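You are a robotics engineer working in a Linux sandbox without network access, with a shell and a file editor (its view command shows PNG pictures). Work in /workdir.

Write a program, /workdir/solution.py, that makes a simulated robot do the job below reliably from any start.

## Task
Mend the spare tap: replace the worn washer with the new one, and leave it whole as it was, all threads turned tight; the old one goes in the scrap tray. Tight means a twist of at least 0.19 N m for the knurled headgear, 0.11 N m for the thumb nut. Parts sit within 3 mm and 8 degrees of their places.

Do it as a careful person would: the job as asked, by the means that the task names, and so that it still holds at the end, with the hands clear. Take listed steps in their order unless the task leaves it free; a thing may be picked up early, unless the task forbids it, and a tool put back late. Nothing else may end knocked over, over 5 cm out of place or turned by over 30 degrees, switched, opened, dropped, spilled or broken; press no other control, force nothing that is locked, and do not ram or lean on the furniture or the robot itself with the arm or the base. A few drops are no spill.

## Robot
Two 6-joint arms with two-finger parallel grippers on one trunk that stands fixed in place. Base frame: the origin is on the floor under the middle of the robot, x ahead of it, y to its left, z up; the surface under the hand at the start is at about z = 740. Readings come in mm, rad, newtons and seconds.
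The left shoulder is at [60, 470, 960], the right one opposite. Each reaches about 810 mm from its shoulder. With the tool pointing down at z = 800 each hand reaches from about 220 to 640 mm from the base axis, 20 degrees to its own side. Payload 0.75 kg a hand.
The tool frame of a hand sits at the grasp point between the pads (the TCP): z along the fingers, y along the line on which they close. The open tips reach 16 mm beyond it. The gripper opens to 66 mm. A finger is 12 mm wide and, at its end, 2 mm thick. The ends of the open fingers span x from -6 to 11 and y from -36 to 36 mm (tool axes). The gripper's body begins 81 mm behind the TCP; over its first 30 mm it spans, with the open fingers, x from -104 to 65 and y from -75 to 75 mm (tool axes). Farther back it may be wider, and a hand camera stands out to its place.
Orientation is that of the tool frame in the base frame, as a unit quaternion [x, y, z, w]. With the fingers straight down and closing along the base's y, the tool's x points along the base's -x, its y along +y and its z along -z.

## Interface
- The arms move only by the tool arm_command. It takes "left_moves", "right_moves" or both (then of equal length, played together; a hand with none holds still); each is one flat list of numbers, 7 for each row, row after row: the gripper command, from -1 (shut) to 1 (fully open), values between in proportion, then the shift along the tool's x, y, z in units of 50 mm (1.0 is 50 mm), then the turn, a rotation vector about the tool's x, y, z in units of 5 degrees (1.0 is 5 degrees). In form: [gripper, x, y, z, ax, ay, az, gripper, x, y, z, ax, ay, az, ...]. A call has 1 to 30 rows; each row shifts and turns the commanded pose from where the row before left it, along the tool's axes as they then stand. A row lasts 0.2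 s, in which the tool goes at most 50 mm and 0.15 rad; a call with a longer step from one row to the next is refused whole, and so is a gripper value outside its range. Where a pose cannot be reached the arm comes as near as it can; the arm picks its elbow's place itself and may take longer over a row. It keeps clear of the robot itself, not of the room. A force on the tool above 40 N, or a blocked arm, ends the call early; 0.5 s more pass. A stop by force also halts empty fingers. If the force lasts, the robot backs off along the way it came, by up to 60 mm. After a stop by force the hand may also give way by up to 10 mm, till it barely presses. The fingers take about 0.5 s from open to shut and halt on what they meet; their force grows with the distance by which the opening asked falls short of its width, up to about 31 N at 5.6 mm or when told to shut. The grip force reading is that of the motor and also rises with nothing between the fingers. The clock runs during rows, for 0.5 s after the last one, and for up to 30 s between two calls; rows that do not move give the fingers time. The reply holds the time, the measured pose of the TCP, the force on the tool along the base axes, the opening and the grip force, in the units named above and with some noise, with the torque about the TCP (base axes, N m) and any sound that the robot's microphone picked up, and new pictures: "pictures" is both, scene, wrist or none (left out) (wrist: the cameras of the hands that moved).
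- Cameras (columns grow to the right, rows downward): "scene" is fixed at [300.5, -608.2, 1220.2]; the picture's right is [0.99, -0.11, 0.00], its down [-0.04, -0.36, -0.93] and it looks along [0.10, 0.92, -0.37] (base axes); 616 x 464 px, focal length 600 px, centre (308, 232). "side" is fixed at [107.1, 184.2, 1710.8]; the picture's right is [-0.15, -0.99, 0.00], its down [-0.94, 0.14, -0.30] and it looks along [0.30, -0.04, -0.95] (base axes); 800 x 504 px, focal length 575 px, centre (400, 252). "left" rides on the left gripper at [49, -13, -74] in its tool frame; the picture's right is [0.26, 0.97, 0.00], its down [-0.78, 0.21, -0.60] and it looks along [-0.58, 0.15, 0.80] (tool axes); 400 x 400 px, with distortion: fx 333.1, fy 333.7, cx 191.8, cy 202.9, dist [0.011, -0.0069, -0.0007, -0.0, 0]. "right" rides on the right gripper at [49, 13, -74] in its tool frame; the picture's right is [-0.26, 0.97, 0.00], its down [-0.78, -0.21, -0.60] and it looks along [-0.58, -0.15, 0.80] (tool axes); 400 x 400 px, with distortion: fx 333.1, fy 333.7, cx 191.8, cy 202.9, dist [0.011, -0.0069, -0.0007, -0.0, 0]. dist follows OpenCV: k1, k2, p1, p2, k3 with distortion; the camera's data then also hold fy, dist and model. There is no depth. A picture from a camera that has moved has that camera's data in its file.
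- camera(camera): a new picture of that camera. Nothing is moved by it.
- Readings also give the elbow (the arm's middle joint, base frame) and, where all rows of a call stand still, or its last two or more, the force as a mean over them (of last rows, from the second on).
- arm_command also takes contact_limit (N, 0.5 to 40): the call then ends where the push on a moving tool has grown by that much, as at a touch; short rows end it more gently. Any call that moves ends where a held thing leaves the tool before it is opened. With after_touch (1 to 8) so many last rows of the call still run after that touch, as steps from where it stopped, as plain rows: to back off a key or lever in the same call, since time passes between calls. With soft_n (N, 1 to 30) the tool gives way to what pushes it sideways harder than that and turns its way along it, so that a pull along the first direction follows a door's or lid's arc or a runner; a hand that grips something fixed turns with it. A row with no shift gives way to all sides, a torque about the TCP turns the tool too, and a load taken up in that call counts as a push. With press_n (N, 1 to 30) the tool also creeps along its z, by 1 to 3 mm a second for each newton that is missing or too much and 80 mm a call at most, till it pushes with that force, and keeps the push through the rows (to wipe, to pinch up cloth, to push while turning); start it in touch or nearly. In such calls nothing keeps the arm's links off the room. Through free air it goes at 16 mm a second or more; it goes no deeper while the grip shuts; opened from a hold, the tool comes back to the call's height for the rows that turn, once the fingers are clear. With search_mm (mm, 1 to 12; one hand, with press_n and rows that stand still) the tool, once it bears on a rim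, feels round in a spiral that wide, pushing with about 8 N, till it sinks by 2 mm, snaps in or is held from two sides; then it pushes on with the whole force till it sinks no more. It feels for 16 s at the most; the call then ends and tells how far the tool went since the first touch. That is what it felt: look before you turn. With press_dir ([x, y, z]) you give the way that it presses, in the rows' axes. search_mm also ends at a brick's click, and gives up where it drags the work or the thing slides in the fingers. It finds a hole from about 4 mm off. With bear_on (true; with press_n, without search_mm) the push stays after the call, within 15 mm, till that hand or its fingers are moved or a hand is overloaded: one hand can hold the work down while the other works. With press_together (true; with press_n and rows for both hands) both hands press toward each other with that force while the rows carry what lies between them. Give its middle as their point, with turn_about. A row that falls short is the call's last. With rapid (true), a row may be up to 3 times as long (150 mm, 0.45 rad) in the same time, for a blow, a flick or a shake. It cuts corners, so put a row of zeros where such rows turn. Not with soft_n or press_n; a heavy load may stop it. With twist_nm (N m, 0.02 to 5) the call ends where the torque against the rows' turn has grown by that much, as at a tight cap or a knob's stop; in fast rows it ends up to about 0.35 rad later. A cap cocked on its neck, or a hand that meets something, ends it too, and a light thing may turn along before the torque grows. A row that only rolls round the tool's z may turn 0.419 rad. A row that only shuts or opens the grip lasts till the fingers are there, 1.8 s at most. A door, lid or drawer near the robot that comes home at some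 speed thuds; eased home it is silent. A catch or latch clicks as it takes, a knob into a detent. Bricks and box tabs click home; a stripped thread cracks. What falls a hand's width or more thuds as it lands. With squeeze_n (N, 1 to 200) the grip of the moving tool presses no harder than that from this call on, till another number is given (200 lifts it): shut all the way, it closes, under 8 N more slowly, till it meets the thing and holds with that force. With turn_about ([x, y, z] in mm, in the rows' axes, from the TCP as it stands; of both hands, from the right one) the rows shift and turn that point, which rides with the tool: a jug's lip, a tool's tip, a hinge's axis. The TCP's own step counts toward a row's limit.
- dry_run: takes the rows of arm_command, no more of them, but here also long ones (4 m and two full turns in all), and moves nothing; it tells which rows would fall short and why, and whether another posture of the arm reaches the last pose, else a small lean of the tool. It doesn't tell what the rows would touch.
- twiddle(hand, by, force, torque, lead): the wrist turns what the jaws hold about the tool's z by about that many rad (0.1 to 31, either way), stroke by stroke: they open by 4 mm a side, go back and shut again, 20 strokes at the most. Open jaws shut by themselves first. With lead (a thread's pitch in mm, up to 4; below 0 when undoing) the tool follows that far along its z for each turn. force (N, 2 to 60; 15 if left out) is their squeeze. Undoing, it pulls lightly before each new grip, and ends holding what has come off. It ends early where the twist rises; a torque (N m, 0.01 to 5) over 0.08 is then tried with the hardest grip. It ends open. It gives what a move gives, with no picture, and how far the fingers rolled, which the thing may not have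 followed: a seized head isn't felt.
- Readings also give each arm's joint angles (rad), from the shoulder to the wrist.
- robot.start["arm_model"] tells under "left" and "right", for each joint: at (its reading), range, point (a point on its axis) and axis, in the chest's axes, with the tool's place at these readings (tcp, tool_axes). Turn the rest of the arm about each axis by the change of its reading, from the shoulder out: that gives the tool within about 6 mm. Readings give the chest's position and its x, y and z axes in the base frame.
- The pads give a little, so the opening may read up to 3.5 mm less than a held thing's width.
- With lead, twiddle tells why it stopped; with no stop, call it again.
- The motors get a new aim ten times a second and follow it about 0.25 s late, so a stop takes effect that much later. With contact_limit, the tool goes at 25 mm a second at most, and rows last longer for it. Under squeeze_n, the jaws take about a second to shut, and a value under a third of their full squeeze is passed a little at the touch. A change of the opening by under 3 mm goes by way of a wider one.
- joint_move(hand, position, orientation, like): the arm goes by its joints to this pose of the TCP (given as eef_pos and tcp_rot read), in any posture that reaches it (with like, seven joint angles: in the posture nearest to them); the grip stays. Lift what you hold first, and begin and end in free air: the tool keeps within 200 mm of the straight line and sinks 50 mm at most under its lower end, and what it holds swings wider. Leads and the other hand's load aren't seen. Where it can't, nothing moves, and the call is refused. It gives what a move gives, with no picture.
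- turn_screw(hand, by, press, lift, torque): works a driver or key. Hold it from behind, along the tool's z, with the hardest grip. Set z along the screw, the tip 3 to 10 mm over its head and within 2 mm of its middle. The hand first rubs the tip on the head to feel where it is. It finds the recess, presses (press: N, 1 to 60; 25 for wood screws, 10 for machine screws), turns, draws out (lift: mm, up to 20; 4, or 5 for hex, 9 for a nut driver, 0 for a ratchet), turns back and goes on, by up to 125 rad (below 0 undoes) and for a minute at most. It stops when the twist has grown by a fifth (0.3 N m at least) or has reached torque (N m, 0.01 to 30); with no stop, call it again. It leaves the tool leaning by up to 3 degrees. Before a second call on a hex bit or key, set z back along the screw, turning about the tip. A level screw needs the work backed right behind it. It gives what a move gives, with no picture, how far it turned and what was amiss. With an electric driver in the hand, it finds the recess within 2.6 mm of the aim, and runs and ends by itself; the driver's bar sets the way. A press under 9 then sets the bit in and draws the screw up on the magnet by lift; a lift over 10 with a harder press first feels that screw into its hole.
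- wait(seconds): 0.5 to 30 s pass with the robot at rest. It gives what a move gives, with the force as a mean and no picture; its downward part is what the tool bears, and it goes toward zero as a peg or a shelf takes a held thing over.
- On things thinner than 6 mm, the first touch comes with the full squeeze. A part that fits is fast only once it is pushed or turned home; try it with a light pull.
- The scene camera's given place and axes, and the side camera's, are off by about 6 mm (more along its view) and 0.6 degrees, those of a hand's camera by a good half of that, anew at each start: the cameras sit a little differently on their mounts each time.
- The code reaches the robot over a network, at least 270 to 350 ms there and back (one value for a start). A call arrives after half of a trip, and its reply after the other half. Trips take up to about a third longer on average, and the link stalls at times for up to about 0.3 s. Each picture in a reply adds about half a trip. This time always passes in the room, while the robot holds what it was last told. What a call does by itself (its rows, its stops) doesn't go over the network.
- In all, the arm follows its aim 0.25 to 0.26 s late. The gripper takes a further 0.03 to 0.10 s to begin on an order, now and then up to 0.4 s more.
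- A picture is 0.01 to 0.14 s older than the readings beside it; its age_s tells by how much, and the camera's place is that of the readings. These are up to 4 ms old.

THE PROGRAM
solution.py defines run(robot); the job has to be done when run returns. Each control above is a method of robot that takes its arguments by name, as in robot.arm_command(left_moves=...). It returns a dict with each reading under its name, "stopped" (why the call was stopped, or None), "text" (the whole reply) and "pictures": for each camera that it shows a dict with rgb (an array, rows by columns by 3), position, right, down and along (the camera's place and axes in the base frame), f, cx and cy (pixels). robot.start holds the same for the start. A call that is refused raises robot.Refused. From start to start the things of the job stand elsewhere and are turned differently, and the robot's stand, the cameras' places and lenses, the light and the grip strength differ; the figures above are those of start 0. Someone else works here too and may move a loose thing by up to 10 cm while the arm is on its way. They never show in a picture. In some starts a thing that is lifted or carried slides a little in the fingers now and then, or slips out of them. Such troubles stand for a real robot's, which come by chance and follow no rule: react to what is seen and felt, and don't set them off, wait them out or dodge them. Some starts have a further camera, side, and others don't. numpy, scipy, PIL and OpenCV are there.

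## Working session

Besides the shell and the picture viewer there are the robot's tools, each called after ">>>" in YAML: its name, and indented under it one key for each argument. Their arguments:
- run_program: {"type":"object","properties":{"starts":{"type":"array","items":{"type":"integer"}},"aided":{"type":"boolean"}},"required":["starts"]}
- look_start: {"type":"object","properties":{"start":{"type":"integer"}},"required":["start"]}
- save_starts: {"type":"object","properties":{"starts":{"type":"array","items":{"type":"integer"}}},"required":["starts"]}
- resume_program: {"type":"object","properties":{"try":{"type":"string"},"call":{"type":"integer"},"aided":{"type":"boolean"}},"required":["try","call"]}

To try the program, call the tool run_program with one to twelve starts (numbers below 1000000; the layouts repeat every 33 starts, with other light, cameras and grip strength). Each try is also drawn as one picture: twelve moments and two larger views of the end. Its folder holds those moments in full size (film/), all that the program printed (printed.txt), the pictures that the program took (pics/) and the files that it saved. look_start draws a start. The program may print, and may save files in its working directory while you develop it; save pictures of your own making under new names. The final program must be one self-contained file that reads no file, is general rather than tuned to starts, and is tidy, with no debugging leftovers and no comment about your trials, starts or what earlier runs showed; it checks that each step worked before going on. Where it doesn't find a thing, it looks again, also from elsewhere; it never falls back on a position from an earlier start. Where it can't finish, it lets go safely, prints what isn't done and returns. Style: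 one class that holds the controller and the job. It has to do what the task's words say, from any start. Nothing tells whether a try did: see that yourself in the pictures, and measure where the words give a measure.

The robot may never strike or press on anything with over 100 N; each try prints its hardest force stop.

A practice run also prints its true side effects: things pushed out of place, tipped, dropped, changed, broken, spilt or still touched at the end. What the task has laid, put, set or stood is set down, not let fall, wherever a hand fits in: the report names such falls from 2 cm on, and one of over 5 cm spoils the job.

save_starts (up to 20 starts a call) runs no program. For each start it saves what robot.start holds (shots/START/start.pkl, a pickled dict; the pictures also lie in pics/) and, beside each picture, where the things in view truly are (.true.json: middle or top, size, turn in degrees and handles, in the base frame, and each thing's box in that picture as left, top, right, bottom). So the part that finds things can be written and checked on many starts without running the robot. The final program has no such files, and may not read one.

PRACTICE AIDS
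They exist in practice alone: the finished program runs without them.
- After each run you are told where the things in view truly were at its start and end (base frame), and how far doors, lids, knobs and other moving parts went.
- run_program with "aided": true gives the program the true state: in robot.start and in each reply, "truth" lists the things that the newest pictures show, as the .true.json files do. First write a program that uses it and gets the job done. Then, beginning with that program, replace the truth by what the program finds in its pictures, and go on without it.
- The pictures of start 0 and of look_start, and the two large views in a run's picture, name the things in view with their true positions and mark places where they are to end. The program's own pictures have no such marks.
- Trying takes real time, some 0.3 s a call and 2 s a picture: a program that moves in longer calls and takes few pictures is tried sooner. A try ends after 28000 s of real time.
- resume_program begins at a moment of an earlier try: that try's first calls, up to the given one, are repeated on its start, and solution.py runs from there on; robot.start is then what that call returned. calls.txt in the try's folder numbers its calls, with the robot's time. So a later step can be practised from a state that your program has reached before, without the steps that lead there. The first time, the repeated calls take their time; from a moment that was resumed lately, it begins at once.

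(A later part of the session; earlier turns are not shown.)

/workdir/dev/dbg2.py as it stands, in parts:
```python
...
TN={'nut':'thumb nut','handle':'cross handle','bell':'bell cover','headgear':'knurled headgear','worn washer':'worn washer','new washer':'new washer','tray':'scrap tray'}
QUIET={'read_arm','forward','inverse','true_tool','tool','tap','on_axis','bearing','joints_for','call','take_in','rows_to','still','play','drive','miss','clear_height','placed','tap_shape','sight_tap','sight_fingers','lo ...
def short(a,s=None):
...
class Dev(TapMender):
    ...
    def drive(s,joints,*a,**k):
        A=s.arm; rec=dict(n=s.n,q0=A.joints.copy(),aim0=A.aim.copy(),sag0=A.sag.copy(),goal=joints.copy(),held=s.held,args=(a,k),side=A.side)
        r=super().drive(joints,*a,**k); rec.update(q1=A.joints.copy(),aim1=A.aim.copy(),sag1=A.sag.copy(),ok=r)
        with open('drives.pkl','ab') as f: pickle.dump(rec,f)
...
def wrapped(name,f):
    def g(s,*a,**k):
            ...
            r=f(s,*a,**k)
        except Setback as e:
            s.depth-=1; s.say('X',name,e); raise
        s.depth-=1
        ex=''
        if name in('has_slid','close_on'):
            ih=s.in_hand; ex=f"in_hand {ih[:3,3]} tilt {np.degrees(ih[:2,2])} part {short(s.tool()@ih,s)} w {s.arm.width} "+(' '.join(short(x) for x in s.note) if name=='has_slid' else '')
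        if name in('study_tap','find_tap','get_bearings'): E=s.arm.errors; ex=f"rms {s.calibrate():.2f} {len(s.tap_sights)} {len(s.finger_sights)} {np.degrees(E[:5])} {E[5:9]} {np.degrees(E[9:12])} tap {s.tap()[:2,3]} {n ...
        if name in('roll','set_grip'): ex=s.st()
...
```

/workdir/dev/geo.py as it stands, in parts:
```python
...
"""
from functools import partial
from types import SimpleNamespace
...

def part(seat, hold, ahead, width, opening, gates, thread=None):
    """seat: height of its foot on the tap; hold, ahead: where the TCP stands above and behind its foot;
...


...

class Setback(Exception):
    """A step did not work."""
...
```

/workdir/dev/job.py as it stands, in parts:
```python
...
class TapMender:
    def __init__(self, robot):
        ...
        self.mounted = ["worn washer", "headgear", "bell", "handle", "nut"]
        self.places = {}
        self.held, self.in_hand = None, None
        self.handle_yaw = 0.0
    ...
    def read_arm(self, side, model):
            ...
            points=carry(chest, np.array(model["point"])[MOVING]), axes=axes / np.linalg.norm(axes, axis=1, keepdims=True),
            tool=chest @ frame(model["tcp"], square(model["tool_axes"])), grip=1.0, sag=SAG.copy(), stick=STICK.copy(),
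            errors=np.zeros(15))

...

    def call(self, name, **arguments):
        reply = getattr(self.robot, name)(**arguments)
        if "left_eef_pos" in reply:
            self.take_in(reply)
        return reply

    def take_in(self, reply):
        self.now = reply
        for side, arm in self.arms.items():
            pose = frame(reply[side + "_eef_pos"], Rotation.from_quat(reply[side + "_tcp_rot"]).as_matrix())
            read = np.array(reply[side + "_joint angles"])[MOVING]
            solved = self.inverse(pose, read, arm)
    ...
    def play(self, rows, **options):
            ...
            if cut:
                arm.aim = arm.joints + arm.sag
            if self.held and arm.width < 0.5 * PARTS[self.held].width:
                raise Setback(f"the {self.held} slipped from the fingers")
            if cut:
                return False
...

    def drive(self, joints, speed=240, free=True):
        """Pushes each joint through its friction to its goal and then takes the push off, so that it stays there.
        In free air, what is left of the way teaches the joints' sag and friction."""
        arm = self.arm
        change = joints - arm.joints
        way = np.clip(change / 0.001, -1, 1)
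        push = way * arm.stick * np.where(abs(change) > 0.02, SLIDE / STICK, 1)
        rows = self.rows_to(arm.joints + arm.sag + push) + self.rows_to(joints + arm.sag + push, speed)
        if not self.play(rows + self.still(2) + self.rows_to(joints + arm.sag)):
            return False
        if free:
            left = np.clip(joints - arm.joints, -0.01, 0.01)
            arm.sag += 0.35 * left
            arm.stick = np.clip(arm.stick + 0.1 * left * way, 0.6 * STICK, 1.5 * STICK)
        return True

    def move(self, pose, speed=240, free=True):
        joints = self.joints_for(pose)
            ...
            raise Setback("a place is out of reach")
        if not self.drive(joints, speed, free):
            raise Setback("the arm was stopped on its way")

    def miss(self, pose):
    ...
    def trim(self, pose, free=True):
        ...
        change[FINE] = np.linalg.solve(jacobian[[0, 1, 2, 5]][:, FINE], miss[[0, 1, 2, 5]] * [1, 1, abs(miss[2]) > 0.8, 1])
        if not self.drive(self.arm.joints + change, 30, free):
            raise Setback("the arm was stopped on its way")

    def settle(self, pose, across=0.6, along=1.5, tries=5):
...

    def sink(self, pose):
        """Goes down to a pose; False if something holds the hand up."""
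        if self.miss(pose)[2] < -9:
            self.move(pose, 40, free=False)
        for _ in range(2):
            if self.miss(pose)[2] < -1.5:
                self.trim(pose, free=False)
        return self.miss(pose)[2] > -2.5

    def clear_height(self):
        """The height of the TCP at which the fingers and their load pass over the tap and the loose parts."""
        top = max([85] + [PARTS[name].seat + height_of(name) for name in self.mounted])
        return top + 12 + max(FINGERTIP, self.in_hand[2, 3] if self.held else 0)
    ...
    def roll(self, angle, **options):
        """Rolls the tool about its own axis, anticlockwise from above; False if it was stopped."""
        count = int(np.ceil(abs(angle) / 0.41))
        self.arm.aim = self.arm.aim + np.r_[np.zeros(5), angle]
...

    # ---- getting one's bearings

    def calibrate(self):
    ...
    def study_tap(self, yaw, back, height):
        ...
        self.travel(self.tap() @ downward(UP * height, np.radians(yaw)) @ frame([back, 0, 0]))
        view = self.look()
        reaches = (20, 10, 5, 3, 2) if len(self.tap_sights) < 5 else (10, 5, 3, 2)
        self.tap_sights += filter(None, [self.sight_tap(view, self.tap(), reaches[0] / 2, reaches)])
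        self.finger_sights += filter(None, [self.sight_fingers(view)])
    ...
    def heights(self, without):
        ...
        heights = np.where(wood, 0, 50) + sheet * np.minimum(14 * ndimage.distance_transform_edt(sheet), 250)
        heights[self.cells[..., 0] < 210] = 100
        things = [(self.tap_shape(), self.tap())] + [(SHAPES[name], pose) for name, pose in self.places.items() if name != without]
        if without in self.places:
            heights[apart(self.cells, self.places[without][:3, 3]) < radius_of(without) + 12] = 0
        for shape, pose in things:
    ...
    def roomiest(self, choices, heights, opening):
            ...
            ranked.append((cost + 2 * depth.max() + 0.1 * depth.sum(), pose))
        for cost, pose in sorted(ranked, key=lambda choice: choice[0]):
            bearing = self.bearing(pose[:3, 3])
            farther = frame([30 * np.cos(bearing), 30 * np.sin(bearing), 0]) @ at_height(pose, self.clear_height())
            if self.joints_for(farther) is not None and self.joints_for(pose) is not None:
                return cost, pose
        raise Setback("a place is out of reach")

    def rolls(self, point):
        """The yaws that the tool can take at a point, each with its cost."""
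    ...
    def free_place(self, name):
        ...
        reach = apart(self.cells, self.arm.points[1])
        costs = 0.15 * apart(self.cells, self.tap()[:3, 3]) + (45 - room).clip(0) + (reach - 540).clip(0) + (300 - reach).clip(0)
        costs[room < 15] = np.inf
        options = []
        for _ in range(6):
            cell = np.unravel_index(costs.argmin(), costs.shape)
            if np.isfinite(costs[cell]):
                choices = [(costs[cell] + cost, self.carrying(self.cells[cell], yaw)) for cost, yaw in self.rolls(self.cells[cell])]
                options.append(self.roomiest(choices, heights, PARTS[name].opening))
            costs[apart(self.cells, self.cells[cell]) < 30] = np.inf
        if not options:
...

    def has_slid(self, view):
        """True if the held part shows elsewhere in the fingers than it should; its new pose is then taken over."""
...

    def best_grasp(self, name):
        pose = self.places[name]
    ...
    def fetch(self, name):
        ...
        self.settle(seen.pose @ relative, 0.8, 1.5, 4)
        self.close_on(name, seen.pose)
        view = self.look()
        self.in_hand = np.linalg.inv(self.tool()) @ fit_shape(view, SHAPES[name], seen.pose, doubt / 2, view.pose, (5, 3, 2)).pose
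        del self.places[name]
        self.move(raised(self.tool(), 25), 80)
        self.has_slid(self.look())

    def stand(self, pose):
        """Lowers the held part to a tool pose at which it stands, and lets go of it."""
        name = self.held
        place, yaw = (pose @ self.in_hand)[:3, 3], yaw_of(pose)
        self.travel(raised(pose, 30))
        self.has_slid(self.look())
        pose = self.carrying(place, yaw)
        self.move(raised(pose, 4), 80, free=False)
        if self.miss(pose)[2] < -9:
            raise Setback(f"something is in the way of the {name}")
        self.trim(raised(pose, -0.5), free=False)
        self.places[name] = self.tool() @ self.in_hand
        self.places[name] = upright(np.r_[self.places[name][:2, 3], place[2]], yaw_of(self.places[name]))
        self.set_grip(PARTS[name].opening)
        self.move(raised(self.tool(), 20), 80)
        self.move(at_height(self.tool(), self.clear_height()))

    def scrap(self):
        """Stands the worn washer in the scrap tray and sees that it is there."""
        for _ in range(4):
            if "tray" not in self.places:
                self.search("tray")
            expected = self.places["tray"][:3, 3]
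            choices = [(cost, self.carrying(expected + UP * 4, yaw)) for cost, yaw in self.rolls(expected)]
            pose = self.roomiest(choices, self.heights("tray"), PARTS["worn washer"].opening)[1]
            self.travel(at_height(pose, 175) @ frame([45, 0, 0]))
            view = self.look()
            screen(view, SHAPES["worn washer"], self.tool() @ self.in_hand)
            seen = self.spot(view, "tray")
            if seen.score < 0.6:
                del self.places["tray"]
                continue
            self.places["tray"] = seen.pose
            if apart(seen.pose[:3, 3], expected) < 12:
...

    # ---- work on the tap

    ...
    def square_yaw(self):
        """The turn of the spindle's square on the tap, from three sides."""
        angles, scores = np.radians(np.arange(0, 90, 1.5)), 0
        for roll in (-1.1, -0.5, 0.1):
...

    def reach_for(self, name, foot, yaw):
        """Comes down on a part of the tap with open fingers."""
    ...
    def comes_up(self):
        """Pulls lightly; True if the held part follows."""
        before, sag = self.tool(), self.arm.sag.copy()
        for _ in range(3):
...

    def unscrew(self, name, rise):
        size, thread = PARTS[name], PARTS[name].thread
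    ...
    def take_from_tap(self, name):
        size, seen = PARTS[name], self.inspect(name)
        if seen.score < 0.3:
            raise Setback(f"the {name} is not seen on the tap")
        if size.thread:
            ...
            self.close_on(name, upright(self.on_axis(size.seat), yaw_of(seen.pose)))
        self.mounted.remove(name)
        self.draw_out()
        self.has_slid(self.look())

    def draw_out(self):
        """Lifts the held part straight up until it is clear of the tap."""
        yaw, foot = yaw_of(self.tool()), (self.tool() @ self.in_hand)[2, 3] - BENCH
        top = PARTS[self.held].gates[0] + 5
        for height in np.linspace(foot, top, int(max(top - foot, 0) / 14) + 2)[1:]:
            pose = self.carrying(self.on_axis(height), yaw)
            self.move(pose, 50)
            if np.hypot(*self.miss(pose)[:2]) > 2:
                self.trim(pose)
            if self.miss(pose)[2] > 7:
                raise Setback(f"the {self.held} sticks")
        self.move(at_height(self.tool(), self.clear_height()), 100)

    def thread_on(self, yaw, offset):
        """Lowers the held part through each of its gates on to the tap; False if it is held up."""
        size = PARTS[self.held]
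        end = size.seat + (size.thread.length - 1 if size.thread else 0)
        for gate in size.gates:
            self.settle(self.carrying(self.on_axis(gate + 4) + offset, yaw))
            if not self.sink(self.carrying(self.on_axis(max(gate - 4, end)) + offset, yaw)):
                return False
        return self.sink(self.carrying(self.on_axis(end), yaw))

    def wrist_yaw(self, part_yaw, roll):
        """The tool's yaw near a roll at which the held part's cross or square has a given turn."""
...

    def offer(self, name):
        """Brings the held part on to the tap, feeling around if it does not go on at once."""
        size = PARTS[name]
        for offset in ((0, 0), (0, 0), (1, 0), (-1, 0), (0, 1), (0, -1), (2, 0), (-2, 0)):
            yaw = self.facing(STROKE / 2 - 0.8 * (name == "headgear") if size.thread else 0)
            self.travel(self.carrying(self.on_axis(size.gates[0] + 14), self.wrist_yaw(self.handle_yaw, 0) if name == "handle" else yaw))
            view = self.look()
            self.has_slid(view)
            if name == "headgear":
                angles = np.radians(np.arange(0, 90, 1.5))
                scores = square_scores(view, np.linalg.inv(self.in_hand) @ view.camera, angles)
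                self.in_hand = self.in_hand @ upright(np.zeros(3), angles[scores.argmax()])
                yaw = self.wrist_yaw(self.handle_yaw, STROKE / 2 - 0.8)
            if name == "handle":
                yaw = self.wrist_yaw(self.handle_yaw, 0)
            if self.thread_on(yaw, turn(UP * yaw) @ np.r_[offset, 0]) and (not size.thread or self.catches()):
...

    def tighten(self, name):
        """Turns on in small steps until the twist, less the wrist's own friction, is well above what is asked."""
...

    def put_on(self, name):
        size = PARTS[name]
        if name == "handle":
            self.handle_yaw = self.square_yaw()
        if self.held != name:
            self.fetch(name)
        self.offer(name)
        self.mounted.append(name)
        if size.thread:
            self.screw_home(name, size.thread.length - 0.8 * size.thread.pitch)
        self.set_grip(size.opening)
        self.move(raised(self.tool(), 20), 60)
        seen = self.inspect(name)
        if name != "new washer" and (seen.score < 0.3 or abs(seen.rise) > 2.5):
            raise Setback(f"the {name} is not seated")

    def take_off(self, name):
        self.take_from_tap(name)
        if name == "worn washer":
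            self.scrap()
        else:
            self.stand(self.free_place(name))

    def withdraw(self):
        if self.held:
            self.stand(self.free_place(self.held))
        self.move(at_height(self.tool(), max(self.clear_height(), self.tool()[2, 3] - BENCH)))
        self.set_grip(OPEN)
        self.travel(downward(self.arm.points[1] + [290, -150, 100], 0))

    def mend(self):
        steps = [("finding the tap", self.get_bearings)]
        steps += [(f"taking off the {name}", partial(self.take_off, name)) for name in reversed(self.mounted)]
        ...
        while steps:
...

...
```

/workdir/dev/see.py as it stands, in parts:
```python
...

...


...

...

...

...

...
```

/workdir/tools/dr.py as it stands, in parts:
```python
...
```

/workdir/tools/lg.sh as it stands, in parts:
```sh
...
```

```bash
cd /workdir; cat > tmp/sq.py <<'EOF'
import sys; sys.path.insert(0,'/workdir/tools')
from vw import *
from see import *
angles=np.radians(np.arange(0,90,1.5))
SH=np.array([60,470.]); b=lambda q:np.arctan2(*(q[:2]-SH)[::-1])
for run in sys.argv[1:]:
  out=[]
  fs=sorted(glob.glob(f'runs/{run}/v*.pkl'))
  V=[pickle.load(open(f,'rb')) for f in fs]
  ks=[v['k'] for v in V if v['held']=='headgear' and 'new washer' in v['mounted']][:3]
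  if not ks: continue
  vb=view(run,ks[0]); stand=vb.tool@vb.in_hand
  for k in [ks[0]-2,ks[0]-1]+ks:
    v=view(run,k); t=tr(v,'knurled headgear'); true=np.radians(t['yaw'])+b(v.tap[:3,3])-b(v.true_tap)
    pose=v.tool@v.in_hand if v.held else stand
    s=square_scores(v,np.linalg.inv(pose)@v.pose,angles)
    out.append(np.degrees(wrap(yaw_of(pose)+angles[s.argmax()]-true,np.pi/2)))
  print(run,np.round(out), 'true rel. to tool',np.round(np.degrees(wrap(true-yaw_of(v.tool),np.pi/2))))
EOF
python3 tmp/sq.py 030_start{0,1,2,4,5,6,8,9,10,11}; grep -h "< square_yaw" runs/030_start{1,2,4,8,9,10}/log.txt
```

```text
030_start0 [-0.  1. -3. -5. -6.] true rel. to tool 38.0
030_start1 [-7. -2. -2.  1. -3.] true rel. to tool 24.0
030_start2 [ 0. -1. -1. -3. 35.] true rel. to tool -25.0
030_start4 [-1.  0. -0. -1. -4.] true rel. to tool 35.0
030_start5 [ 0.  2.  0.  5. -3.] true rel. to tool 34.0
030_start6 [ 0.  0. -3. -1. -0.] true rel. to tool -35.0
030_start8 [-6. -3. -4. -4. -4.] true rel. to tool 36.0
030_start9 [-9. -4. -5. -5.  5.] true rel. to tool 15.0
030_start10 [-3. -3.  3.  2. -9.] true rel. to tool 37.0
030_start11 [ -2.  -3.  -3.  -6. -12.] true rel. to tool -35.0
[358 758s]      < square_yaw 0.18 
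[343 739s]      < square_yaw 0.86 
[349 740s]      < square_yaw 0.16 
[359 766s]      < square_yaw 0.18 
[341 709s]      < square_yaw 0.47 
[338 720s]      < square_yaw 0.18 
```

```bash
cd /workdir; cp dev/job.py tmp/job_030.py; cp dev/see.py tmp/see_030.py; cp dev/geo.py tmp/geo_030.py
python3 - <<'EOF'
import re
def sub(s,a,b,n=1):
    assert s.count(a)>=1,a
    assert n!=1 or s.count(a)==1,a
    return s.replace(a,b)
def cut(s,a,b,new):
    i=s.index(a); j=s.index(b,i); return s[:i]+new+s[j:]
g=open('dev/geo.py').read()
g=cut(g,'def part(','class Setback','''def part(seat, hold, ahead, width, opening, entry, thread=None):
    """seat, entry: the height of its foot on the tap, and where it first meets the tap on its way down;
    hold, ahead: where the TCP stands above and behind its foot; width, opening: of the fingers on it and around it."""
    return SimpleNamespace(seat=seat, hold=hold, ahead=ahead, width=width, opening=opening, entry=entry, thread=thread)


PARTS = {
    "nut": part(136.5, 20, 0.5, 21.8, 36, 146, SimpleNamespace(pitch=1, length=6.5, tight=0.11)),
    "handle": part(124, 18, 3, 30, 50, 146),
    "bell": part(78, 29, 2, 47.3, 66, 146),
    "headgear": part(70, 28, 0.5, 37.2, 52, 97, SimpleNamespace(pitch=2, length=6, tight=0.19)),
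    "worn washer": part(58, 41, 2.5, 10.5, 30, 78),
    "new washer": part(58, 41, 2.5, 10.5, 30, 78),
}


''')
g=sub(g,'from functools import partial','from contextlib import suppress\nfrom functools import partial')
open('dev/geo.py','w').write(g)
EOF
grep -n "gates" dev/job.py; tools/lg.sh 030_start0 106 135 "close_on|look" | head -40
```

```text
614:        top = PARTS[self.held].gates[0] + 5
625:        """Lowers the held part through each of its gates on to the tap; False if it is held up."""
628:        for gate in size.gates:
644:            self.travel(self.carrying(self.on_axis(size.gates[0] + 14), self.wrist_yaw(self.handle_yaw, 0) if name == "handle" else yaw))
106 < has_slid False in_hand [3.2 0.31 18.84] tilt [-0.31 -0.11] part <[-59.96 121.25 33.82] y36 l[-0.82 0.38]> w 28.5 0.96 0.96 [3.73 3.93] [-0.23 -1
107 move [0.05 0.69 -1.85] <[-58.14 121.42 24.72] y-9> j0.53 F[-2.4 1.1 0.5] Mz 0.03 w 28.5
108 trim [-0.43 0.1 -0.33] <[-57.72 121.91 18.7] y-10> j0.53 F[0.8 0.4 -0.3] Mz -0.06 w 28.4
110 move [0.44 -0.21 -0.84] <[-58.61 121.79 39.48] y-9> j0.53 F[-1.1 1.1 -0.6] Mz -0.06 w 50.4
111 move [1.55 -2.03 1.96] <[-60.14 123.81 172.04] y-9> j0.53 F[-2.1 1.6 -3.1] Mz -0.04 w 50.4
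111 > take_off bell
111 > take_from_tap bell
111 > inspect bell
112 move [0.29 -2.16 0.73] <[-3.53 13.63 173.27] y-74> j-0.51 F[-1.6 2.3 -0.5] Mz -0.04 w 50.4
113 < inspect {pose=<[-0.47 0.02 78.81] y0 l[-0. 0.]> score=0.86 rise=0.81} 
113 > reach_for bell 78 -0.79
115 move [-0.68 -1.66 -0.31] <[2.11 0.2 174.31] y-46> j-0.00 F[-7.1 8.6 -1.9] Mz -0.05 w 66.0
116 move [-1.26 0.64 -2.35] <[2.68 -2.07 129.35] y-45> j0.00 F[0.2 -0.7 0.3] Mz 0.0 w 66.0
117 trim [0.76 -0.65 1.74] <[0.77 -0.88 125.26] y-45> j0.00 F[-6.8 6.7 -1.2] Mz 0.01 w 66.0
118 move [-1.38 0.62 -1.08] <[2.76 -2.03 108.08] y-45> j0.01 F[0.1 -0.3 0.] Mz 0.01 w 66.0
119 trim [0.96 -0.52 1.1] <[0.55 -0.96 105.9] y-45> j0.01 F[-5.3 5.3 -1.7] Mz -0.04 w 66.0
120 trim [-1.57 1.52 0.02] <[2.96 -2.93 106.98] y-46> j0.00 F[-1.3 1.1 -0.6] Mz 0.0 w 66.0
121 trim [-0.82 0.37 0.04] <[2.24 -1.84 106.96] y-46> j0.00 F[-2.6 3.2 -0.8] Mz -0.11 w 66.0
122 trim [-0.92 0.4 -0.08] <[2.35 -1.85 107.08] y-45> j0.01 F[-0.7 1.1 1.] Mz -0.12 w 66.0
123 > draw_out
124 move [0.97 0.48 2.47] <[1.32 -2.72 115.72] y-45> j0.01 F[0.1 0.1 -2.] Mz 0.01 w 47.3
125 move [0.43 0.05 2.52] <[1.78 -2.37 126.67] y-45> j0.01 F[3. -3.8 -0.7] Mz 0.04 w 47.3
126 move [-0.85 0.56 1.45] <[2.95 -2.84 138.75] y-45> j0.01 F[8.9 -8.8 0.3] Mz -0.05 w 47.3
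127 move [-0.47 0.32 0.87] <[3.5 -3.16 186.33] y-45> j0.01 F[3.7 -4.1 -0.9] Mz -0.04 w 47.3
128 < has_slid False in_hand [2.98 0.14 29.21] tilt [0.27 -0.17] part <[1.33 -0.89 157.14] y0 l[0.04 -0.03]> w 47.3 0.86 0.86 [2.67 2.69] [-0.85 -0.12
128 < free_place <[-48.33 206.32 29.2] y-28 l[-0.32 -0.03]> 
128 > stand <[-48.33 206.32 29.2] y-28 l[-0.32 -0.03]>
129 move [4.3 1.64 -5.18] <[-52.89 204.96 192.43] y-28> j0.01 F[-1.2 0.7 -1.9] Mz 0.08 w 47.3
130 move [0.15 2.16 -4.63] <[-48.82 204.45 63.87] y-28> j0.00 F[0.4 -0.7 0.] Mz 0.03 w 47.3
131 < has_slid False in_hand [2.98 0.14 29.21] tilt [0.27 -0.17] part <[-51.22 205.67 34.63] y18 l[-0.67 0.55]> w 47.3 0.88 0.88 [2.47 2.91] [-0.82 -0
132 move [-1.82 1.1 -2.01] <[-46.77 205.41 35.24] y-28> j-0.00 F[3. -2.3 -1.8] Mz -0.01 w 47.3
133 trim [0.01 0.32 -1.43] <[-48.46 206.08 30.15] y-28> j0.00 F[0.3 0.3 -2.7] Mz -0.02 w 47.3
135 move [-1.27 0.59 -2.95] <[-45.78 205.09 53.2] y-28> j-0.00 F[1.1 0.1 0.1] Mz -0.02 w 66.0
```

```bash
cd /workdir; python3 - <<'EOF'
import sys,glob; sys.path.insert(0,'tools')
from dr import *
import numpy as np
np.set_printoptions(precision=1,suppress=True,linewidth=200)
for d in drives('030_start0'):
    if 114<=d['n']<=122: print(d['n'],'change',(d['goal']-d['q0'])*1000,'moved',(d['q1']-d['q0'])*1000,'left',(d['goal']-d['q1'])*1000,'sag',d['sag0']*1000)
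for s in (0,1,2,4,5,6,8,9,10,11,12):
    D=[d for d in drives(f'030_start{s}') if d['side']=='left' and d['goal'][2]==d['q0'][2] and (len(d['args'][0])<2 or d['args'][0][1])]
    L=np.array([d['goal']-d['q1'] for d in D])*1000; C=np.array([d['goal']-d['q0'] for d in D])*1000
    print(s,len(D),'rms left',np.sqrt((L**2).mean(0)),'along dir',(L*np.sign(C)).mean(0),'final sag',D[-1]['sag1']*1000)
EOF
```

```text
114 change [ 13.2  53.9 -98.    0.   44.1 512. ] moved [  10.    54.5 -100.     0.3   49.8  503.9] left [ 3.2 -0.6  2.1 -0.2 -5.7  8.1] sag [ -2.2  -7.4  -1.9   8.8  -2.5 -11.4]
115 change [   3.2   39.9   88.8   -0.2 -132.9    8.1] moved [   2.2   44.2   72.7    0.1 -119.4    7.6] left [  1.   -4.3  16.   -0.3 -13.5   0.4] sag [-1.1 -7.6 -1.2  8.7 -4.4 -8.6]
116 change [ 0.   4.4  0.   2.2  4.3 -1.2] moved [ 0.3  7.2  1.   1.8  6.3 -0.1] left [-0.3 -2.8 -1.   0.4 -2.  -1.1] sag [-0.7 -9.1  2.3  8.6 -7.9 -8.4]
117 change [  0.6  11.9  41.3  -2.1 -69.5   0.5] moved [ -0.3  13.9  33.9  -2.3 -66.7   1. ] left [ 1.  -1.9  7.4  0.2 -2.8 -0.5] sag [ -0.9 -10.1   2.    8.7  -8.7  -8.8]
118 change [ 0.   2.   0.   2.7  5.6 -2.2] moved [ 0.2  4.3 -0.4  3.8  9.8  0.7] left [-0.2 -2.3  0.4 -1.1 -4.2 -3. ] sag [ -0.5 -10.8   4.6   8.8  -9.6  -9. ]
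119 change [ 0.  -2.1  0.  -1.6 -3.7 -2.6] moved [ 0.7 -0.  -3.8 -3.8 -9.9 -4.3] left [-0.7 -2.1  3.8  2.3  6.2  1.6] sag [ -0.6 -11.6   4.7   8.4 -11.1 -10. ]
120 change [ 0.  -0.   0.   0.3 10.4  3. ] moved [ 0.   0.6 -1.  -1.4  7.6  2.1] left [-0.  -0.6  1.   1.7  2.9  0.9] sag [ -0.8 -12.3   6.    9.2  -8.9  -9.5]
121 change [0.  0.  0.  1.6 4.  0.9] moved [-0.8 -0.4  0.4  2.  -0.7  1.2] left [ 0.8  0.4 -0.4 -0.3  4.7 -0.3] sag [ -0.9 -12.5   6.4   9.8  -7.9  -9.1]
0 50 rms left [0.5 3.7 2.8 2.2 4.5 3.6] along dir [ 0.   0.5  0.   0.6 -0.2  0.4] final sag [ -5.2 -19.3   3.7   8.6  -5.1 -27.4]
1 56 rms left [2.3 3.5 6.8 2.9 5.8 5.3] along dir [ 0.  -0.7  0.   0.5 -0.   0.5] final sag [-14.8 -30.5   7.7   1.5   2.3 -41.4]
2 66 rms left [0.5 2.8 3.7 2.6 4.1 3.6] along dir [ 0.  -0.3  0.   0.6 -0.1  0.1] final sag [ -1.9 -16.1 -10.2  -1.2  15.5 -27.9]
4 67 rms left [1.1 4.  2.9 3.2 3.4 4.5] along dir [ 0.  -0.7  0.   0.1 -0.8 -0.7] final sag [ -5.6 -20.3   3.4  -6.1  -1.5 -31.7]
5 75 rms left [0.6 1.7 1.6 2.7 3.5 2.4] along dir [ 0.  -0.   0.   0.9  0.2  0. ] final sag [ -5.6  -6.8   0.8   9.8  -2.1 -10.6]
6 70 rms left [0.6 2.8 2.5 1.9 3.6 2.6] along dir [ 0.   0.3  0.   0.4 -0.2 -0.5] final sag [  5.   -9.5 -12.1  -2.8   4.5   1.7]
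8 65 rms left [0.7 5.4 5.7 2.3 5.4 4. ] along dir [ 0.  -0.4  0.   0.8  0.9 -0.1] final sag [ -3.  -15.4  -0.9   1.7   3.4 -39.4]
9 60 rms left [0.6 2.6 1.8 2.2 3.4 4.1] along dir [ 0.  -0.2  0.   0.4 -0.  -0.3] final sag [ -2.8 -14.3   9.2   6.2 -23.5 -22.2]
10 63 rms left [1.2 2.8 3.2 2.8 4.  5.2] along dir [ 0.  -0.1  0.   0.6 -0.4 -1. ] final sag [ -0.5 -14.1   4.4  -0.1  -5.2 -28.3]
11 58 rms left [0.6 2.1 2.8 2.4 4.  2.8] along dir [ 0.  -0.5  0.   0.6 -0.1 -0.4] final sag [ -3.1 -15.7  -5.    5.5   4.2 -11.8]
12 35 rms left [0.5 2.2 3.3 2.  4.1 1.8] along dir [ 0.   1.   0.  -0.3  0.5 -0.2] final sag [  0.3 -15.2   8.2   3.1  -9.5  -7.1]
```

```bash
cd /workdir; python3 - <<'EOF'
import sys,glob; sys.path.insert(0,'tools')
from dr import *
import numpy as np
np.set_printoptions(precision=2,suppress=True,linewidth=200)
X=[];Y=[];P=[]
for s in (0,1,2,4,5,6,8,9,10,11,12):
    A=drives(f'030_start{s}')
    for p,d in zip(A,A[1:]):
        if d['side']=='left' and d['goal'][2]==d['q0'][2] and d['held'] is None and p['n']==d['n']-1:
            X.append(np.r_[d['aim1']-d['aim0'],np.clip((d['goal']-d['q0'])/0.001,-1,1)*1e-3]); Y.append(d['q1']-d['q0']); P.append(np.r_[p['goal']-p['q1'],np.clip((p['goal']-p['q0'])/0.001,-1,1)*1e-3])
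X=np.array(X)*1000;Y=np.array(Y)*1000;P=np.array(P)*1000
print(len(X))
for j in (2,3,4):
  for name,M in (('aim',X[:,:6]),('aim+dir',X),('+prev',np.c_[X,P])):
    c=np.linalg.lstsq(M,Y[:,j],rcond=None)[0]; print(j,name,c,'res',(Y[:,j]-M@c).std().round(2))
EOF
```

```text
248
2 aim [-1.75  0.24  1.28 -0.36  0.47  0.04] res 2.76
2 aim+dir [-1.75  0.32  1.38 -0.4   0.53  0.04  0.   -0.42  0.    0.17 -0.12  0.07] res 2.75
2 +prev [-4.84  0.26  2.98 -0.19  0.15  0.02 -0.   -0.62 -0.    0.11  0.49  0.32 -2.48  0.01  1.55 -0.02 -0.14 -0.09  0.06 -0.44  0.21 -0.01 -0.66 -0.09] res 2.34
3 aim [ 6.01  0.03  0.09  2.3   0.02 -0.2 ] res 2.37
3 aim+dir [ 5.82  0.1   0.26  2.19  0.15 -0.22 -0.   -0.28 -0.    0.32 -0.41  0.11] res 2.34
3 +prev [ 1.97  0.09  0.01  1.12  0.05 -0.21  0.   -0.36  0.    0.38 -0.24  0.25  0.35  0.02 -0.07  0.4  -0.01 -0.05  0.01 -0.49  0.42 -0.19  0.4  -0.12] res 2.23
4 aim [3.46 0.23 1.11 0.74 1.63 0.07] res 4.69
4 aim+dir [ 3.48 -0.12  0.1   0.65  0.82 -0.19  0.    1.19  0.    0.08  2.53 -0.05] res 4.38
4 +prev [-12.05  -0.07  -2.07   1.07   0.81   0.13  -0.     1.78  -0.    -0.02   0.63  -0.62 -10.75  -0.15  -1.33  -0.09   0.66   0.13  -0.04  -0.23   0.59  -0.17   0.39  -0.17] res 3.49
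```

```bash
cd /workdir; cat > tmp/ed.py <<'EOF'
def sub(s,a,b,n=1):
    assert s.count(a)>=1,a
    assert n!=1 or s.count(a)==1,a
    return s.replace(a,b)
def cut(s,a,b,new):
    assert s.count(a)==1,a
    i=s.index(a); j=s.index(b,i); return s[:i]+new+s[j:]
EOF
python3 - <<'EOF'
import sys; sys.path.insert(0,'tmp')
from ed import *
g=open('dev/geo.py').read()
g=sub(g,'47.3, 66, 146)','47.3, 66, 106)')
open('dev/geo.py','w').write(g)

e=open('dev/see.py').read()
e=sub(e,'''def find_edges(''','''def unblocked(view, camera, points, tangents):
    shown = sample(view.blocked, project(view, points, camera), 0) > depth_of(points, camera)
    return points[shown], tangents[shown]


def find_edges(''')
e=cut(e,'    screws = outline([ring','def finger_edges','''    sides, screws, dot = (unblocked(view, camera, *outline(pieces)) for pieces in (
        sides, [ring((30, y, 6.4), 4.45) for y in (-57, 57)], [ring((0, 0, 153), 6)]))
    return np.vstack([find_edges(view, camera, *sides, reach, blueness, blue, wood),
                      find_edges(view, camera, *screws, reach, red, red + 0.15, blue),
                      find_edges(view, camera, *dot, reach, blueness, blue, 1 - blue)])


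''')
e=cut(e,'        shown &= sample(view.blocked, pixels, 0)','    return np.vstack(edges)','''        colour = view.maps[name]
        edges.append(find_edges(view, camera, *unblocked(view, camera, points[shown], (ahead - points)[shown] * 5), reach,
                                colour, colour, 1 - colour, cv2.split(view.smooth)))
''')
e=cut(e,'def square_scores','    scores, light','''def square_scores(view, foot):
    """How well the edges of the spindle's square show at each of SQUARE_TURNS, for a headgear standing at foot."""
    camera = frame(-foot) @ view.pose
''')
e=sub(e,'    for angle in angles:\n        corners = np.array([[4','    for angle in SQUARE_TURNS:\n        corners = np.array([[4')
e=sub(e,'''

def height_of(''','''SQUARE_TURNS = np.radians(np.arange(0, 90, 1.5))


def height_of(''')
open('dev/see.py','w').write(e)

s=open('dev/job.py').read()
s=sub(s,'grip=1.0, sag=SAG.copy(), stick=STICK.copy(),\n            errors=np.zeros(15))','grip=1.0, stick=STICK.copy(), errors=np.zeros(15))')
s=sub(s,'''        self.places = {}
''','''        self.places, self.cluttered = {}, []
''')
s=cut(s,'    def call(','    def take_in','''    def call(self, name, **arguments):
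        try:
            reply = getattr(self.robot, name)(**arguments)
        except self.robot.Refused as refusal:
            self.arm.aim = self.arm.joints + SAG
            raise Setback(f"the robot refused an order ({refusal})") from None
        if "left_eef_pos" in reply:
            self.take_in(reply)
        return reply

''')
s=sub(s,'''                arm.aim = arm.joints + arm.sag
            if self.held and arm.width < 0.5 * PARTS[self.held].width:
                raise Setback(f"the {self.held} slipped from the fingers")
''','''                arm.aim = arm.joints + SAG
            if self.held and arm.width < 0.5 * PARTS[self.held].width:
                name, self.held = self.held, None
                raise Setback(f"the {name} slipped from the fingers")
''')
s=cut(s,'    def drive(','    def move(','''    def drive(self, joints, speed=240, free=True):
        """Pushes each joint through its friction to its goal and then takes the push off, so that it stays there.
        In free air, what is left of the way tells where the motors really aim, and how much friction they have."""
        arm = self.arm
        change = joints - arm.joints
        way = np.clip(change / 0.001, -1, 1)
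        push = way * arm.stick * np.where(abs(change) > 0.02, SLIDE / STICK, 1)
        rows = self.rows_to(arm.joints + SAG + push) + self.rows_to(joints + SAG + push, speed)
        if not self.play(rows + self.still(2) + self.rows_to(joints + SAG)):
            raise Setback("the arm was stopped on its way")
        if free:
            left, band = joints - arm.joints, STICK + 0.01
            arm.aim = arm.aim - 0.3 * left.clip(-0.01, 0.01) - 0.8 * (left - left.clip(-band, band))
            arm.stick = np.clip(arm.stick + 0.1 * left.clip(-0.01, 0.01) * way, 0.6 * STICK, 1.5 * STICK)

''')
s=sub(s,'''        if not self.drive(joints, speed, free):
            raise Setback("the arm was stopped on its way")
''','''        self.drive(joints, speed, free)
''')
s=sub(s,'''        if not self.drive(self.arm.joints + change, 30, free):
            raise Setback("the arm was stopped on its way")
''','''        self.drive(self.arm.joints + change, 30, free)
''')
s=cut(s,'    def sink(','    def clear_height','''    def sink(self, pose):
        """Goes down towards a pose in short steps, until something holds the hand up; returns the height that is left."""
        for height in np.arange(0, -self.miss(pose)[2], 3.5)[::-1]:
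            step = raised(pose, height)
            for lag in (1.5, 2.5, 2.5, 2.5):
                if self.miss(step)[2] < -lag:
                    self.trim(step, free=False)
            if self.miss(step)[2] < -2.5:
                break
        return -self.miss(pose)[2]

''')
s=sub(s,'''    # ---- getting one's bearings
''','''    def recentre(self, view):
        """Shifts the tap to where a picture from close by shows it."""
        if self.held:
            screen(view, SHAPES[self.held], self.tool() @ self.in_hand)
        camera, fingertips = np.linalg.inv(self.tap()) @ view.pose, np.linalg.inv(view.camera) @ frame(UP * 25)
        fit = fit_pose(view, camera, np.r_[3, 3, 3, 0.004, 0.004, 0.004], plate_edges, (8, 5, 3, 2))
        if fit and fit.count > 30 and fit.share > 0.9:
            error = gap(self.tap() @ fit.pose @ fingertips, view.pose @ fingertips)[:2]
            self.arm.errors[12:14] -= 0.5 * error.clip(-2, 2)

    # ---- getting one's bearings
''')
s=sub(s,'''        heights[self.cells[..., 0] < 210] = 100
''','''        heights[self.cells[..., 0] < 210] = 100
        for place in self.cluttered:
            heights = np.maximum(heights, 50 * (apart(self.cells, place) < 35))
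''')
s=cut(s,'        for cost, pose in sorted(ranked','    def rolls(','''        for cost, pose in sorted(ranked, key=lambda choice: choice[0]):
            bearing = self.bearing(pose[:3, 3])
            farther = frame([30 * np.cos(bearing), 30 * np.sin(bearing), 0]) @ at_height(pose, self.clear_height())
            if self.joints_for(farther) is not None and self.joints_for(pose) is not None:
                return cost, pose
        raise Setback("a place is out of reach")

''')
s=sub(s,'''                options.append(self.roomiest(choices, heights, PARTS[name].opening))
''','''                with suppress(Setback):
                    options.append(self.roomiest(choices, heights, PARTS[name].opening))
''')
s=sub(s,'costs = 0.15 * apart(self.cells, self.tap()[:3, 3]) + (45 - room).clip(0) + (reach - 540).clip(0)','costs = 0.2 * apart(self.cells, self.tap()[:3, 3]) + (45 - room).clip(0) + (reach - 520).clip(0)')
s=sub(s,'for _ in range(6):\n            cell =','for _ in range(8):\n            cell =')
s=cut(s,'    def has_slid(','    def best_grasp','')
s=cut(s,'''        self.close_on(name, seen.pose)
        view = self.look()''','    # ---- work on the tap','''        self.close_on(name, seen.pose)
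        closed = self.look()
        pose = fit_shape(closed, SHAPES[name], seen.pose, doubt / 2, closed.pose, (5, 3, 2)).pose
        if name == "headgear":
            scores = square_scores(view, seen.pose[:3, 3]) + square_scores(closed, pose[:3, 3])
            pose = upright(pose[:3, 3], SQUARE_TURNS[scores.argmax()])
        self.in_hand = np.linalg.inv(self.tool()) @ pose
        del self.places[name]
        self.move(raised(self.tool(), 25), 80)

    def stand(self, pose):
        """Lowers the held part to a tool pose at which it stands, and lets go of it."""
        name, level = self.held, (pose @ self.in_hand)[2, 3]
        self.travel(raised(pose, 35))
        self.move(raised(pose, 8), 60, free=False)
        if self.sink(raised(pose, -2)) > 14:
            raise Setback(f"something is in the way of the {name}")
        standing = self.tool() @ self.in_hand
        self.places[name] = upright(np.r_[standing[:2, 3], level], yaw_of(standing))
        self.set_grip(PARTS[name].opening)
        self.move(raised(self.tool(), 20), 80)

    def set_aside(self):
        """Stands the held part on the bench, after a look at whether the place is still bare."""
        name = self.held
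        for _ in range(5):
            pose = self.free_place(name)
            place = (pose @ self.in_hand)[:3, 3]
            asides = [at_height(pose, max(self.clear_height(), 150)) @ frame([20, side, 0]) for side in (-60, 60)]
            self.travel(min(asides, key=lambda aside: apart(aside[:3, 3], self.arm.points[1])))
            view = self.look()
            screen(view, SHAPES[name], self.tool() @ self.in_hand)
            screen(view, self.tap_shape(), self.tap())
            pixels = project(view, self.cells[apart(self.cells, place) < radius_of(name) + 10])
            pixels = pixels[inside(view, pixels) & np.isinf(sample(view.blocked, pixels, 0))]
            self.note = len(pixels), (sample(view.maps["wood"], pixels) < 0.3).sum()
            if (sample(view.maps["wood"], pixels) < 0.3).sum() < 8:
                return self.stand(pose)
            self.cluttered.append(place)
        raise Setback("there is no room on the bench")

    def look_at_tray(self, pose):
        """Finds the tray anew from above a tool pose; returns the picture, or None if the tray is gone."""
        self.travel(at_height(pose, 175) @ frame([45, 0, 0]))
        view = self.look()
        if self.held:
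            screen(view, SHAPES[self.held], self.tool() @ self.in_hand)
        seen = self.spot(view, "tray")
        if seen.score < 0.6:
            return self.search("tray")
        self.places["tray"] = seen.pose
        return view

    def scrap(self):
        """Stands the worn washer in the scrap tray and sees that it is there."""
        for _ in range(4):
            expected = self.places["tray"][:3, 3]
            choices = [(cost, self.carrying(expected + UP * 4, yaw)) for cost, yaw in self.rolls(expected)]
            pose = self.roomiest(choices, self.heights("tray"), PARTS["worn washer"].opening)[1]
            if self.look_at_tray(pose) and apart(self.places["tray"][:3, 3], expected) < 12:
                break
        else:
            raise Setback("the tray is not where it was seen")
        self.stand(pose)
        self.travel(at_height(pose, 175) @ frame([25, 0, 0]))
        view = self.look()
        tray = draw(view, np.linalg.inv(self.places["tray"]) @ view.pose, SHAPES["tray"])[0] >= 0
        self.note = view.maps["green"][tray].sum()
        if view.maps["green"][tray].sum() < 100:
            del self.places["worn washer"]
            raise Setback("the worn washer is not in the tray")

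''')
s=sub(s,'''        view = self.look()
        doubt = np.r_[0.4''','''        view = self.look()
        self.recentre(view)
        doubt = np.r_[0.4''')
s=cut(s,'        angles, scores = np.radians(np.arange(0, 90, 1.5)), 0','    def reach_for','''        scores = 0
        for roll in (-1.1, -0.5, 0.1):
            self.travel(downward(self.on_axis(168), self.facing(roll)))
            scores += square_scores(self.look(), self.on_axis(PARTS["headgear"].seat))
        return SQUARE_TURNS[scores.argmax()]

''')
s=cut(s,'        before, sag = self.tool()','    def unscrew','''        before = self.tool()
        for height in (7.5, 9.5, 11.5):
            self.trim(raised(before, height), free=False)
            if self.tool()[2, 3] > before[2, 3] + 3.5:
                return True
        self.drive(self.arm.joints.copy(), free=False)
        return False

''')
s=cut(s,'''        self.mounted.remove(name)
''','    def wrist_yaw','''        self.draw_out()
        self.mounted.remove(name)

    def draw_out(self):
        """Lifts the held part straight up until it is free of the tap."""
        yaw, foot = yaw_of(self.tool()), (self.tool() @ self.in_hand)[2, 3] - BENCH
        top = PARTS[self.held].entry + 10
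        for height in np.linspace(foot, top, int(max(top - foot, 0) / 14) + 2)[1:]:
            pose = self.carrying(self.on_axis(height), yaw)
            self.move(pose, 50)
            if np.hypot(*self.miss(pose)[:2]) > 2:
                self.trim(pose)
            if self.miss(pose)[2] > 8:
                raise Setback(f"the {self.held} sticks")

    def goes_on(self, yaw, offset):
        """Lowers the held part on to the tap; True if it gets down to its seat, or catches on its thread."""
        size = PARTS[self.held]
        end = size.seat + (size.thread.length if size.thread else 0)
        self.settle(self.carrying(self.on_axis(size.entry + 7) + offset, yaw), across=1)
        if self.sink(self.carrying(self.on_axis(end - 5) + offset, yaw)) > 12:
            return False
        if size.thread:
            self.roll(-STROKE / 2 - self.arm.joints[5], twist_nm=0.15)
        return not (size.thread and self.comes_up())

''')
s=cut(s,'    def wrist_yaw','    def tighten','''    def offer(self, name):
        """Brings the held part on to the tap, trying places around the middle if it does not go on at once."""
        yaw = self.facing({"nut": STROKE / 2, "headgear": STROKE / 2 - 0.8}.get(name, 0))
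        if name in ("handle", "headgear"):
            yaw += wrap(self.handle_yaw - yaw_of(self.carrying(np.zeros(3), yaw) @ self.in_hand), np.pi / 2)
        self.travel(self.carrying(self.on_axis(PARTS[name].entry + 16), yaw))
        self.recentre(self.look())
        for offset in ((0, 0), (1.2, 0), (-1.2, 0), (0, 1), (0, -1), (2.4, 0), (-2.4, 0)):
            if self.goes_on(yaw, turn(UP * yaw) @ np.r_[offset, 0]):
                return
            self.draw_out()
            self.roll(wrap(yaw - self.facing()) - self.arm.joints[5])
        raise Setback(f"the {name} does not go on")

''')
s=cut(s,'    def put_on(','def run(robot)','''    def put_on(self, name):
        size = PARTS[name]
        if self.held:
            self.set_aside()
        if name in self.mounted:
            self.take_off(name)
        if name == "handle":
            self.handle_yaw = self.square_yaw()
        self.fetch(name)
        self.offer(name)
        self.mounted.append(name)
        if size.thread:
            self.screw_home(name, size.thread.length - 0.8 * size.thread.pitch)
        self.set_grip(size.opening)
        self.move(raised(self.tool(), 20), 60)
        seen = self.inspect(name)
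        if name != "new washer" and (seen.score < 0.3 or abs(seen.rise) > 4):
            raise Setback(f"the {name} is not seated")

    def take_off(self, name):
        if name in self.mounted:
            self.take_from_tap(name)
        elif not self.held:
            self.fetch(name)
        if name == "worn washer":
            self.scrap()
        else:
            self.set_aside()

    # ---- the job

    def back_off(self):
        """Lets go of what is part of the tap, and lifts the hand clear."""
        if self.held in self.mounted:
            self.set_grip(PARTS[self.held].opening)
        self.move(at_height(self.tool(), max(self.clear_height(), self.tool()[2, 3] - BENCH)), 80)

    def persist(self, step):
        for _ in range(4):
            try:
                return step()
            except Setback as trouble:
                print(f"Trying again, because {trouble}.")
                self.back_off()
        step()

    def withdraw(self):
        with suppress(Setback):
            self.back_off()
        with suppress(Setback):
            if self.held:
                self.persist(self.set_aside)
        with suppress(Setback):
            self.set_grip(OPEN)
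            self.travel(downward(self.arm.points[1] + [290, -150, 100], 0))

    def mend(self):
        steps = [("finding the tap", self.get_bearings)]
        steps += [(f"taking off the {name}", partial(self.take_off, name)) for name in reversed(self.mounted)]
        steps += [(f"fitting the {name}", partial(self.put_on, name)) for name in ["new washer"] + self.mounted[1:]]
        try:
            while steps:
                self.persist(steps[0][1])
                steps.pop(0)
            print("The tap is mended.")
        except Setback as trouble:
            print(f"Stopped because {trouble}. Not done: {', '.join(title for title, _ in steps)}.")
        self.withdraw()


''')
open('dev/job.py','w').write(s)

d=open('dev/dbg2.py').read()
d=sub(d,"sag0=A.sag.copy(),","")
d=sub(d,"sag1=A.sag.copy(),","")
d=cut(d,"        if name in('has_slid','close_on'):","        if name in('study_tap'","""        if name=='close_on':
            ih=s.in_hand; ex=f"in_hand {ih[:3,3]} tilt {np.degrees(ih[:2,2])} part {short(s.tool()@ih,s)} w {s.arm.width} "
        if name in('set_aside','scrap'): ex=f'note {s.note}'
        if name=='recentre': ex=f'tap {s.tap()[:2,3]}'
""")
d=sub(d,"'wrist_yaw',","'persist',")
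d=sub(d,"""        except Setback as e:
            s.depth-=1; s.say('X',name,e); raise""","""        except Setback as e:
            s.depth-=1; s.say('X',name,e)
            if name in('take_off','put_on') and s.true_tap is not None: s.topic=a[0]; s.look()
            raise""")
open('dev/dbg2.py','w').write(d)
EOF
grep -n "sag\|has_slid\|catches\|thread_on" dev/job.py; python3 -c "
import sys; sys.path.insert(0,'dev'); import dbg2"; python3 -m pyflakes dev/job.py 2>&1 | grep -v "may be undefined\|unable to detect" | head
```

```text
650:        """Lowers the held part on to the tap; True if it gets down to its seat, or catches on its thread."""
python3.13: No module named pyflakes
```

```bash
cd /workdir; python3 - <<'EOF'
import sys; sys.path.insert(0,'tmp')
from ed import *
s=open('dev/job.py').read()
s=sub(s,"count = int(np.ceil(abs(angle) / 0.41))","count = int(abs(angle) / 0.41) + 1")
s=sub(s,'''        if seen.score < 0.3:
            raise Setback(f"the {name} is not seen on the tap")''','''        if seen.score < 0.3 and name != "new washer":
            raise Setback(f"the {name} is not seen on the tap")''')
open('dev/job.py','w').write(s)
EOF
cat > tools/ev.sh <<'EOF'
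#!/bin/bash
for d in "$@"; do echo -n "$(basename $d): "; grep -E "> offer|< goes_on|X (take_off|put_on|get_bear|withdraw)|> search|!!|Traceback" $d/log.txt | grep -v "torque grew" | sed -E 's/.*> offer (new )?/|/; s/.*goes_on True.*/T/; s/.*goes_on False.*/f/; s/^\[([0-9]+).*> search (.*)/search@\1(\2)/; s/^\[([0-9]+).*X [a-z_]+ (.*)/X@\1(\2)/; s/^\[([0-9]+).*!!(.{60}).*/!!@\1\2/' | tr '\n' ' '; tail -1 $d/printed.txt; done
EOF
chmod +x tools/ev.sh
```

```text
(no output)
```

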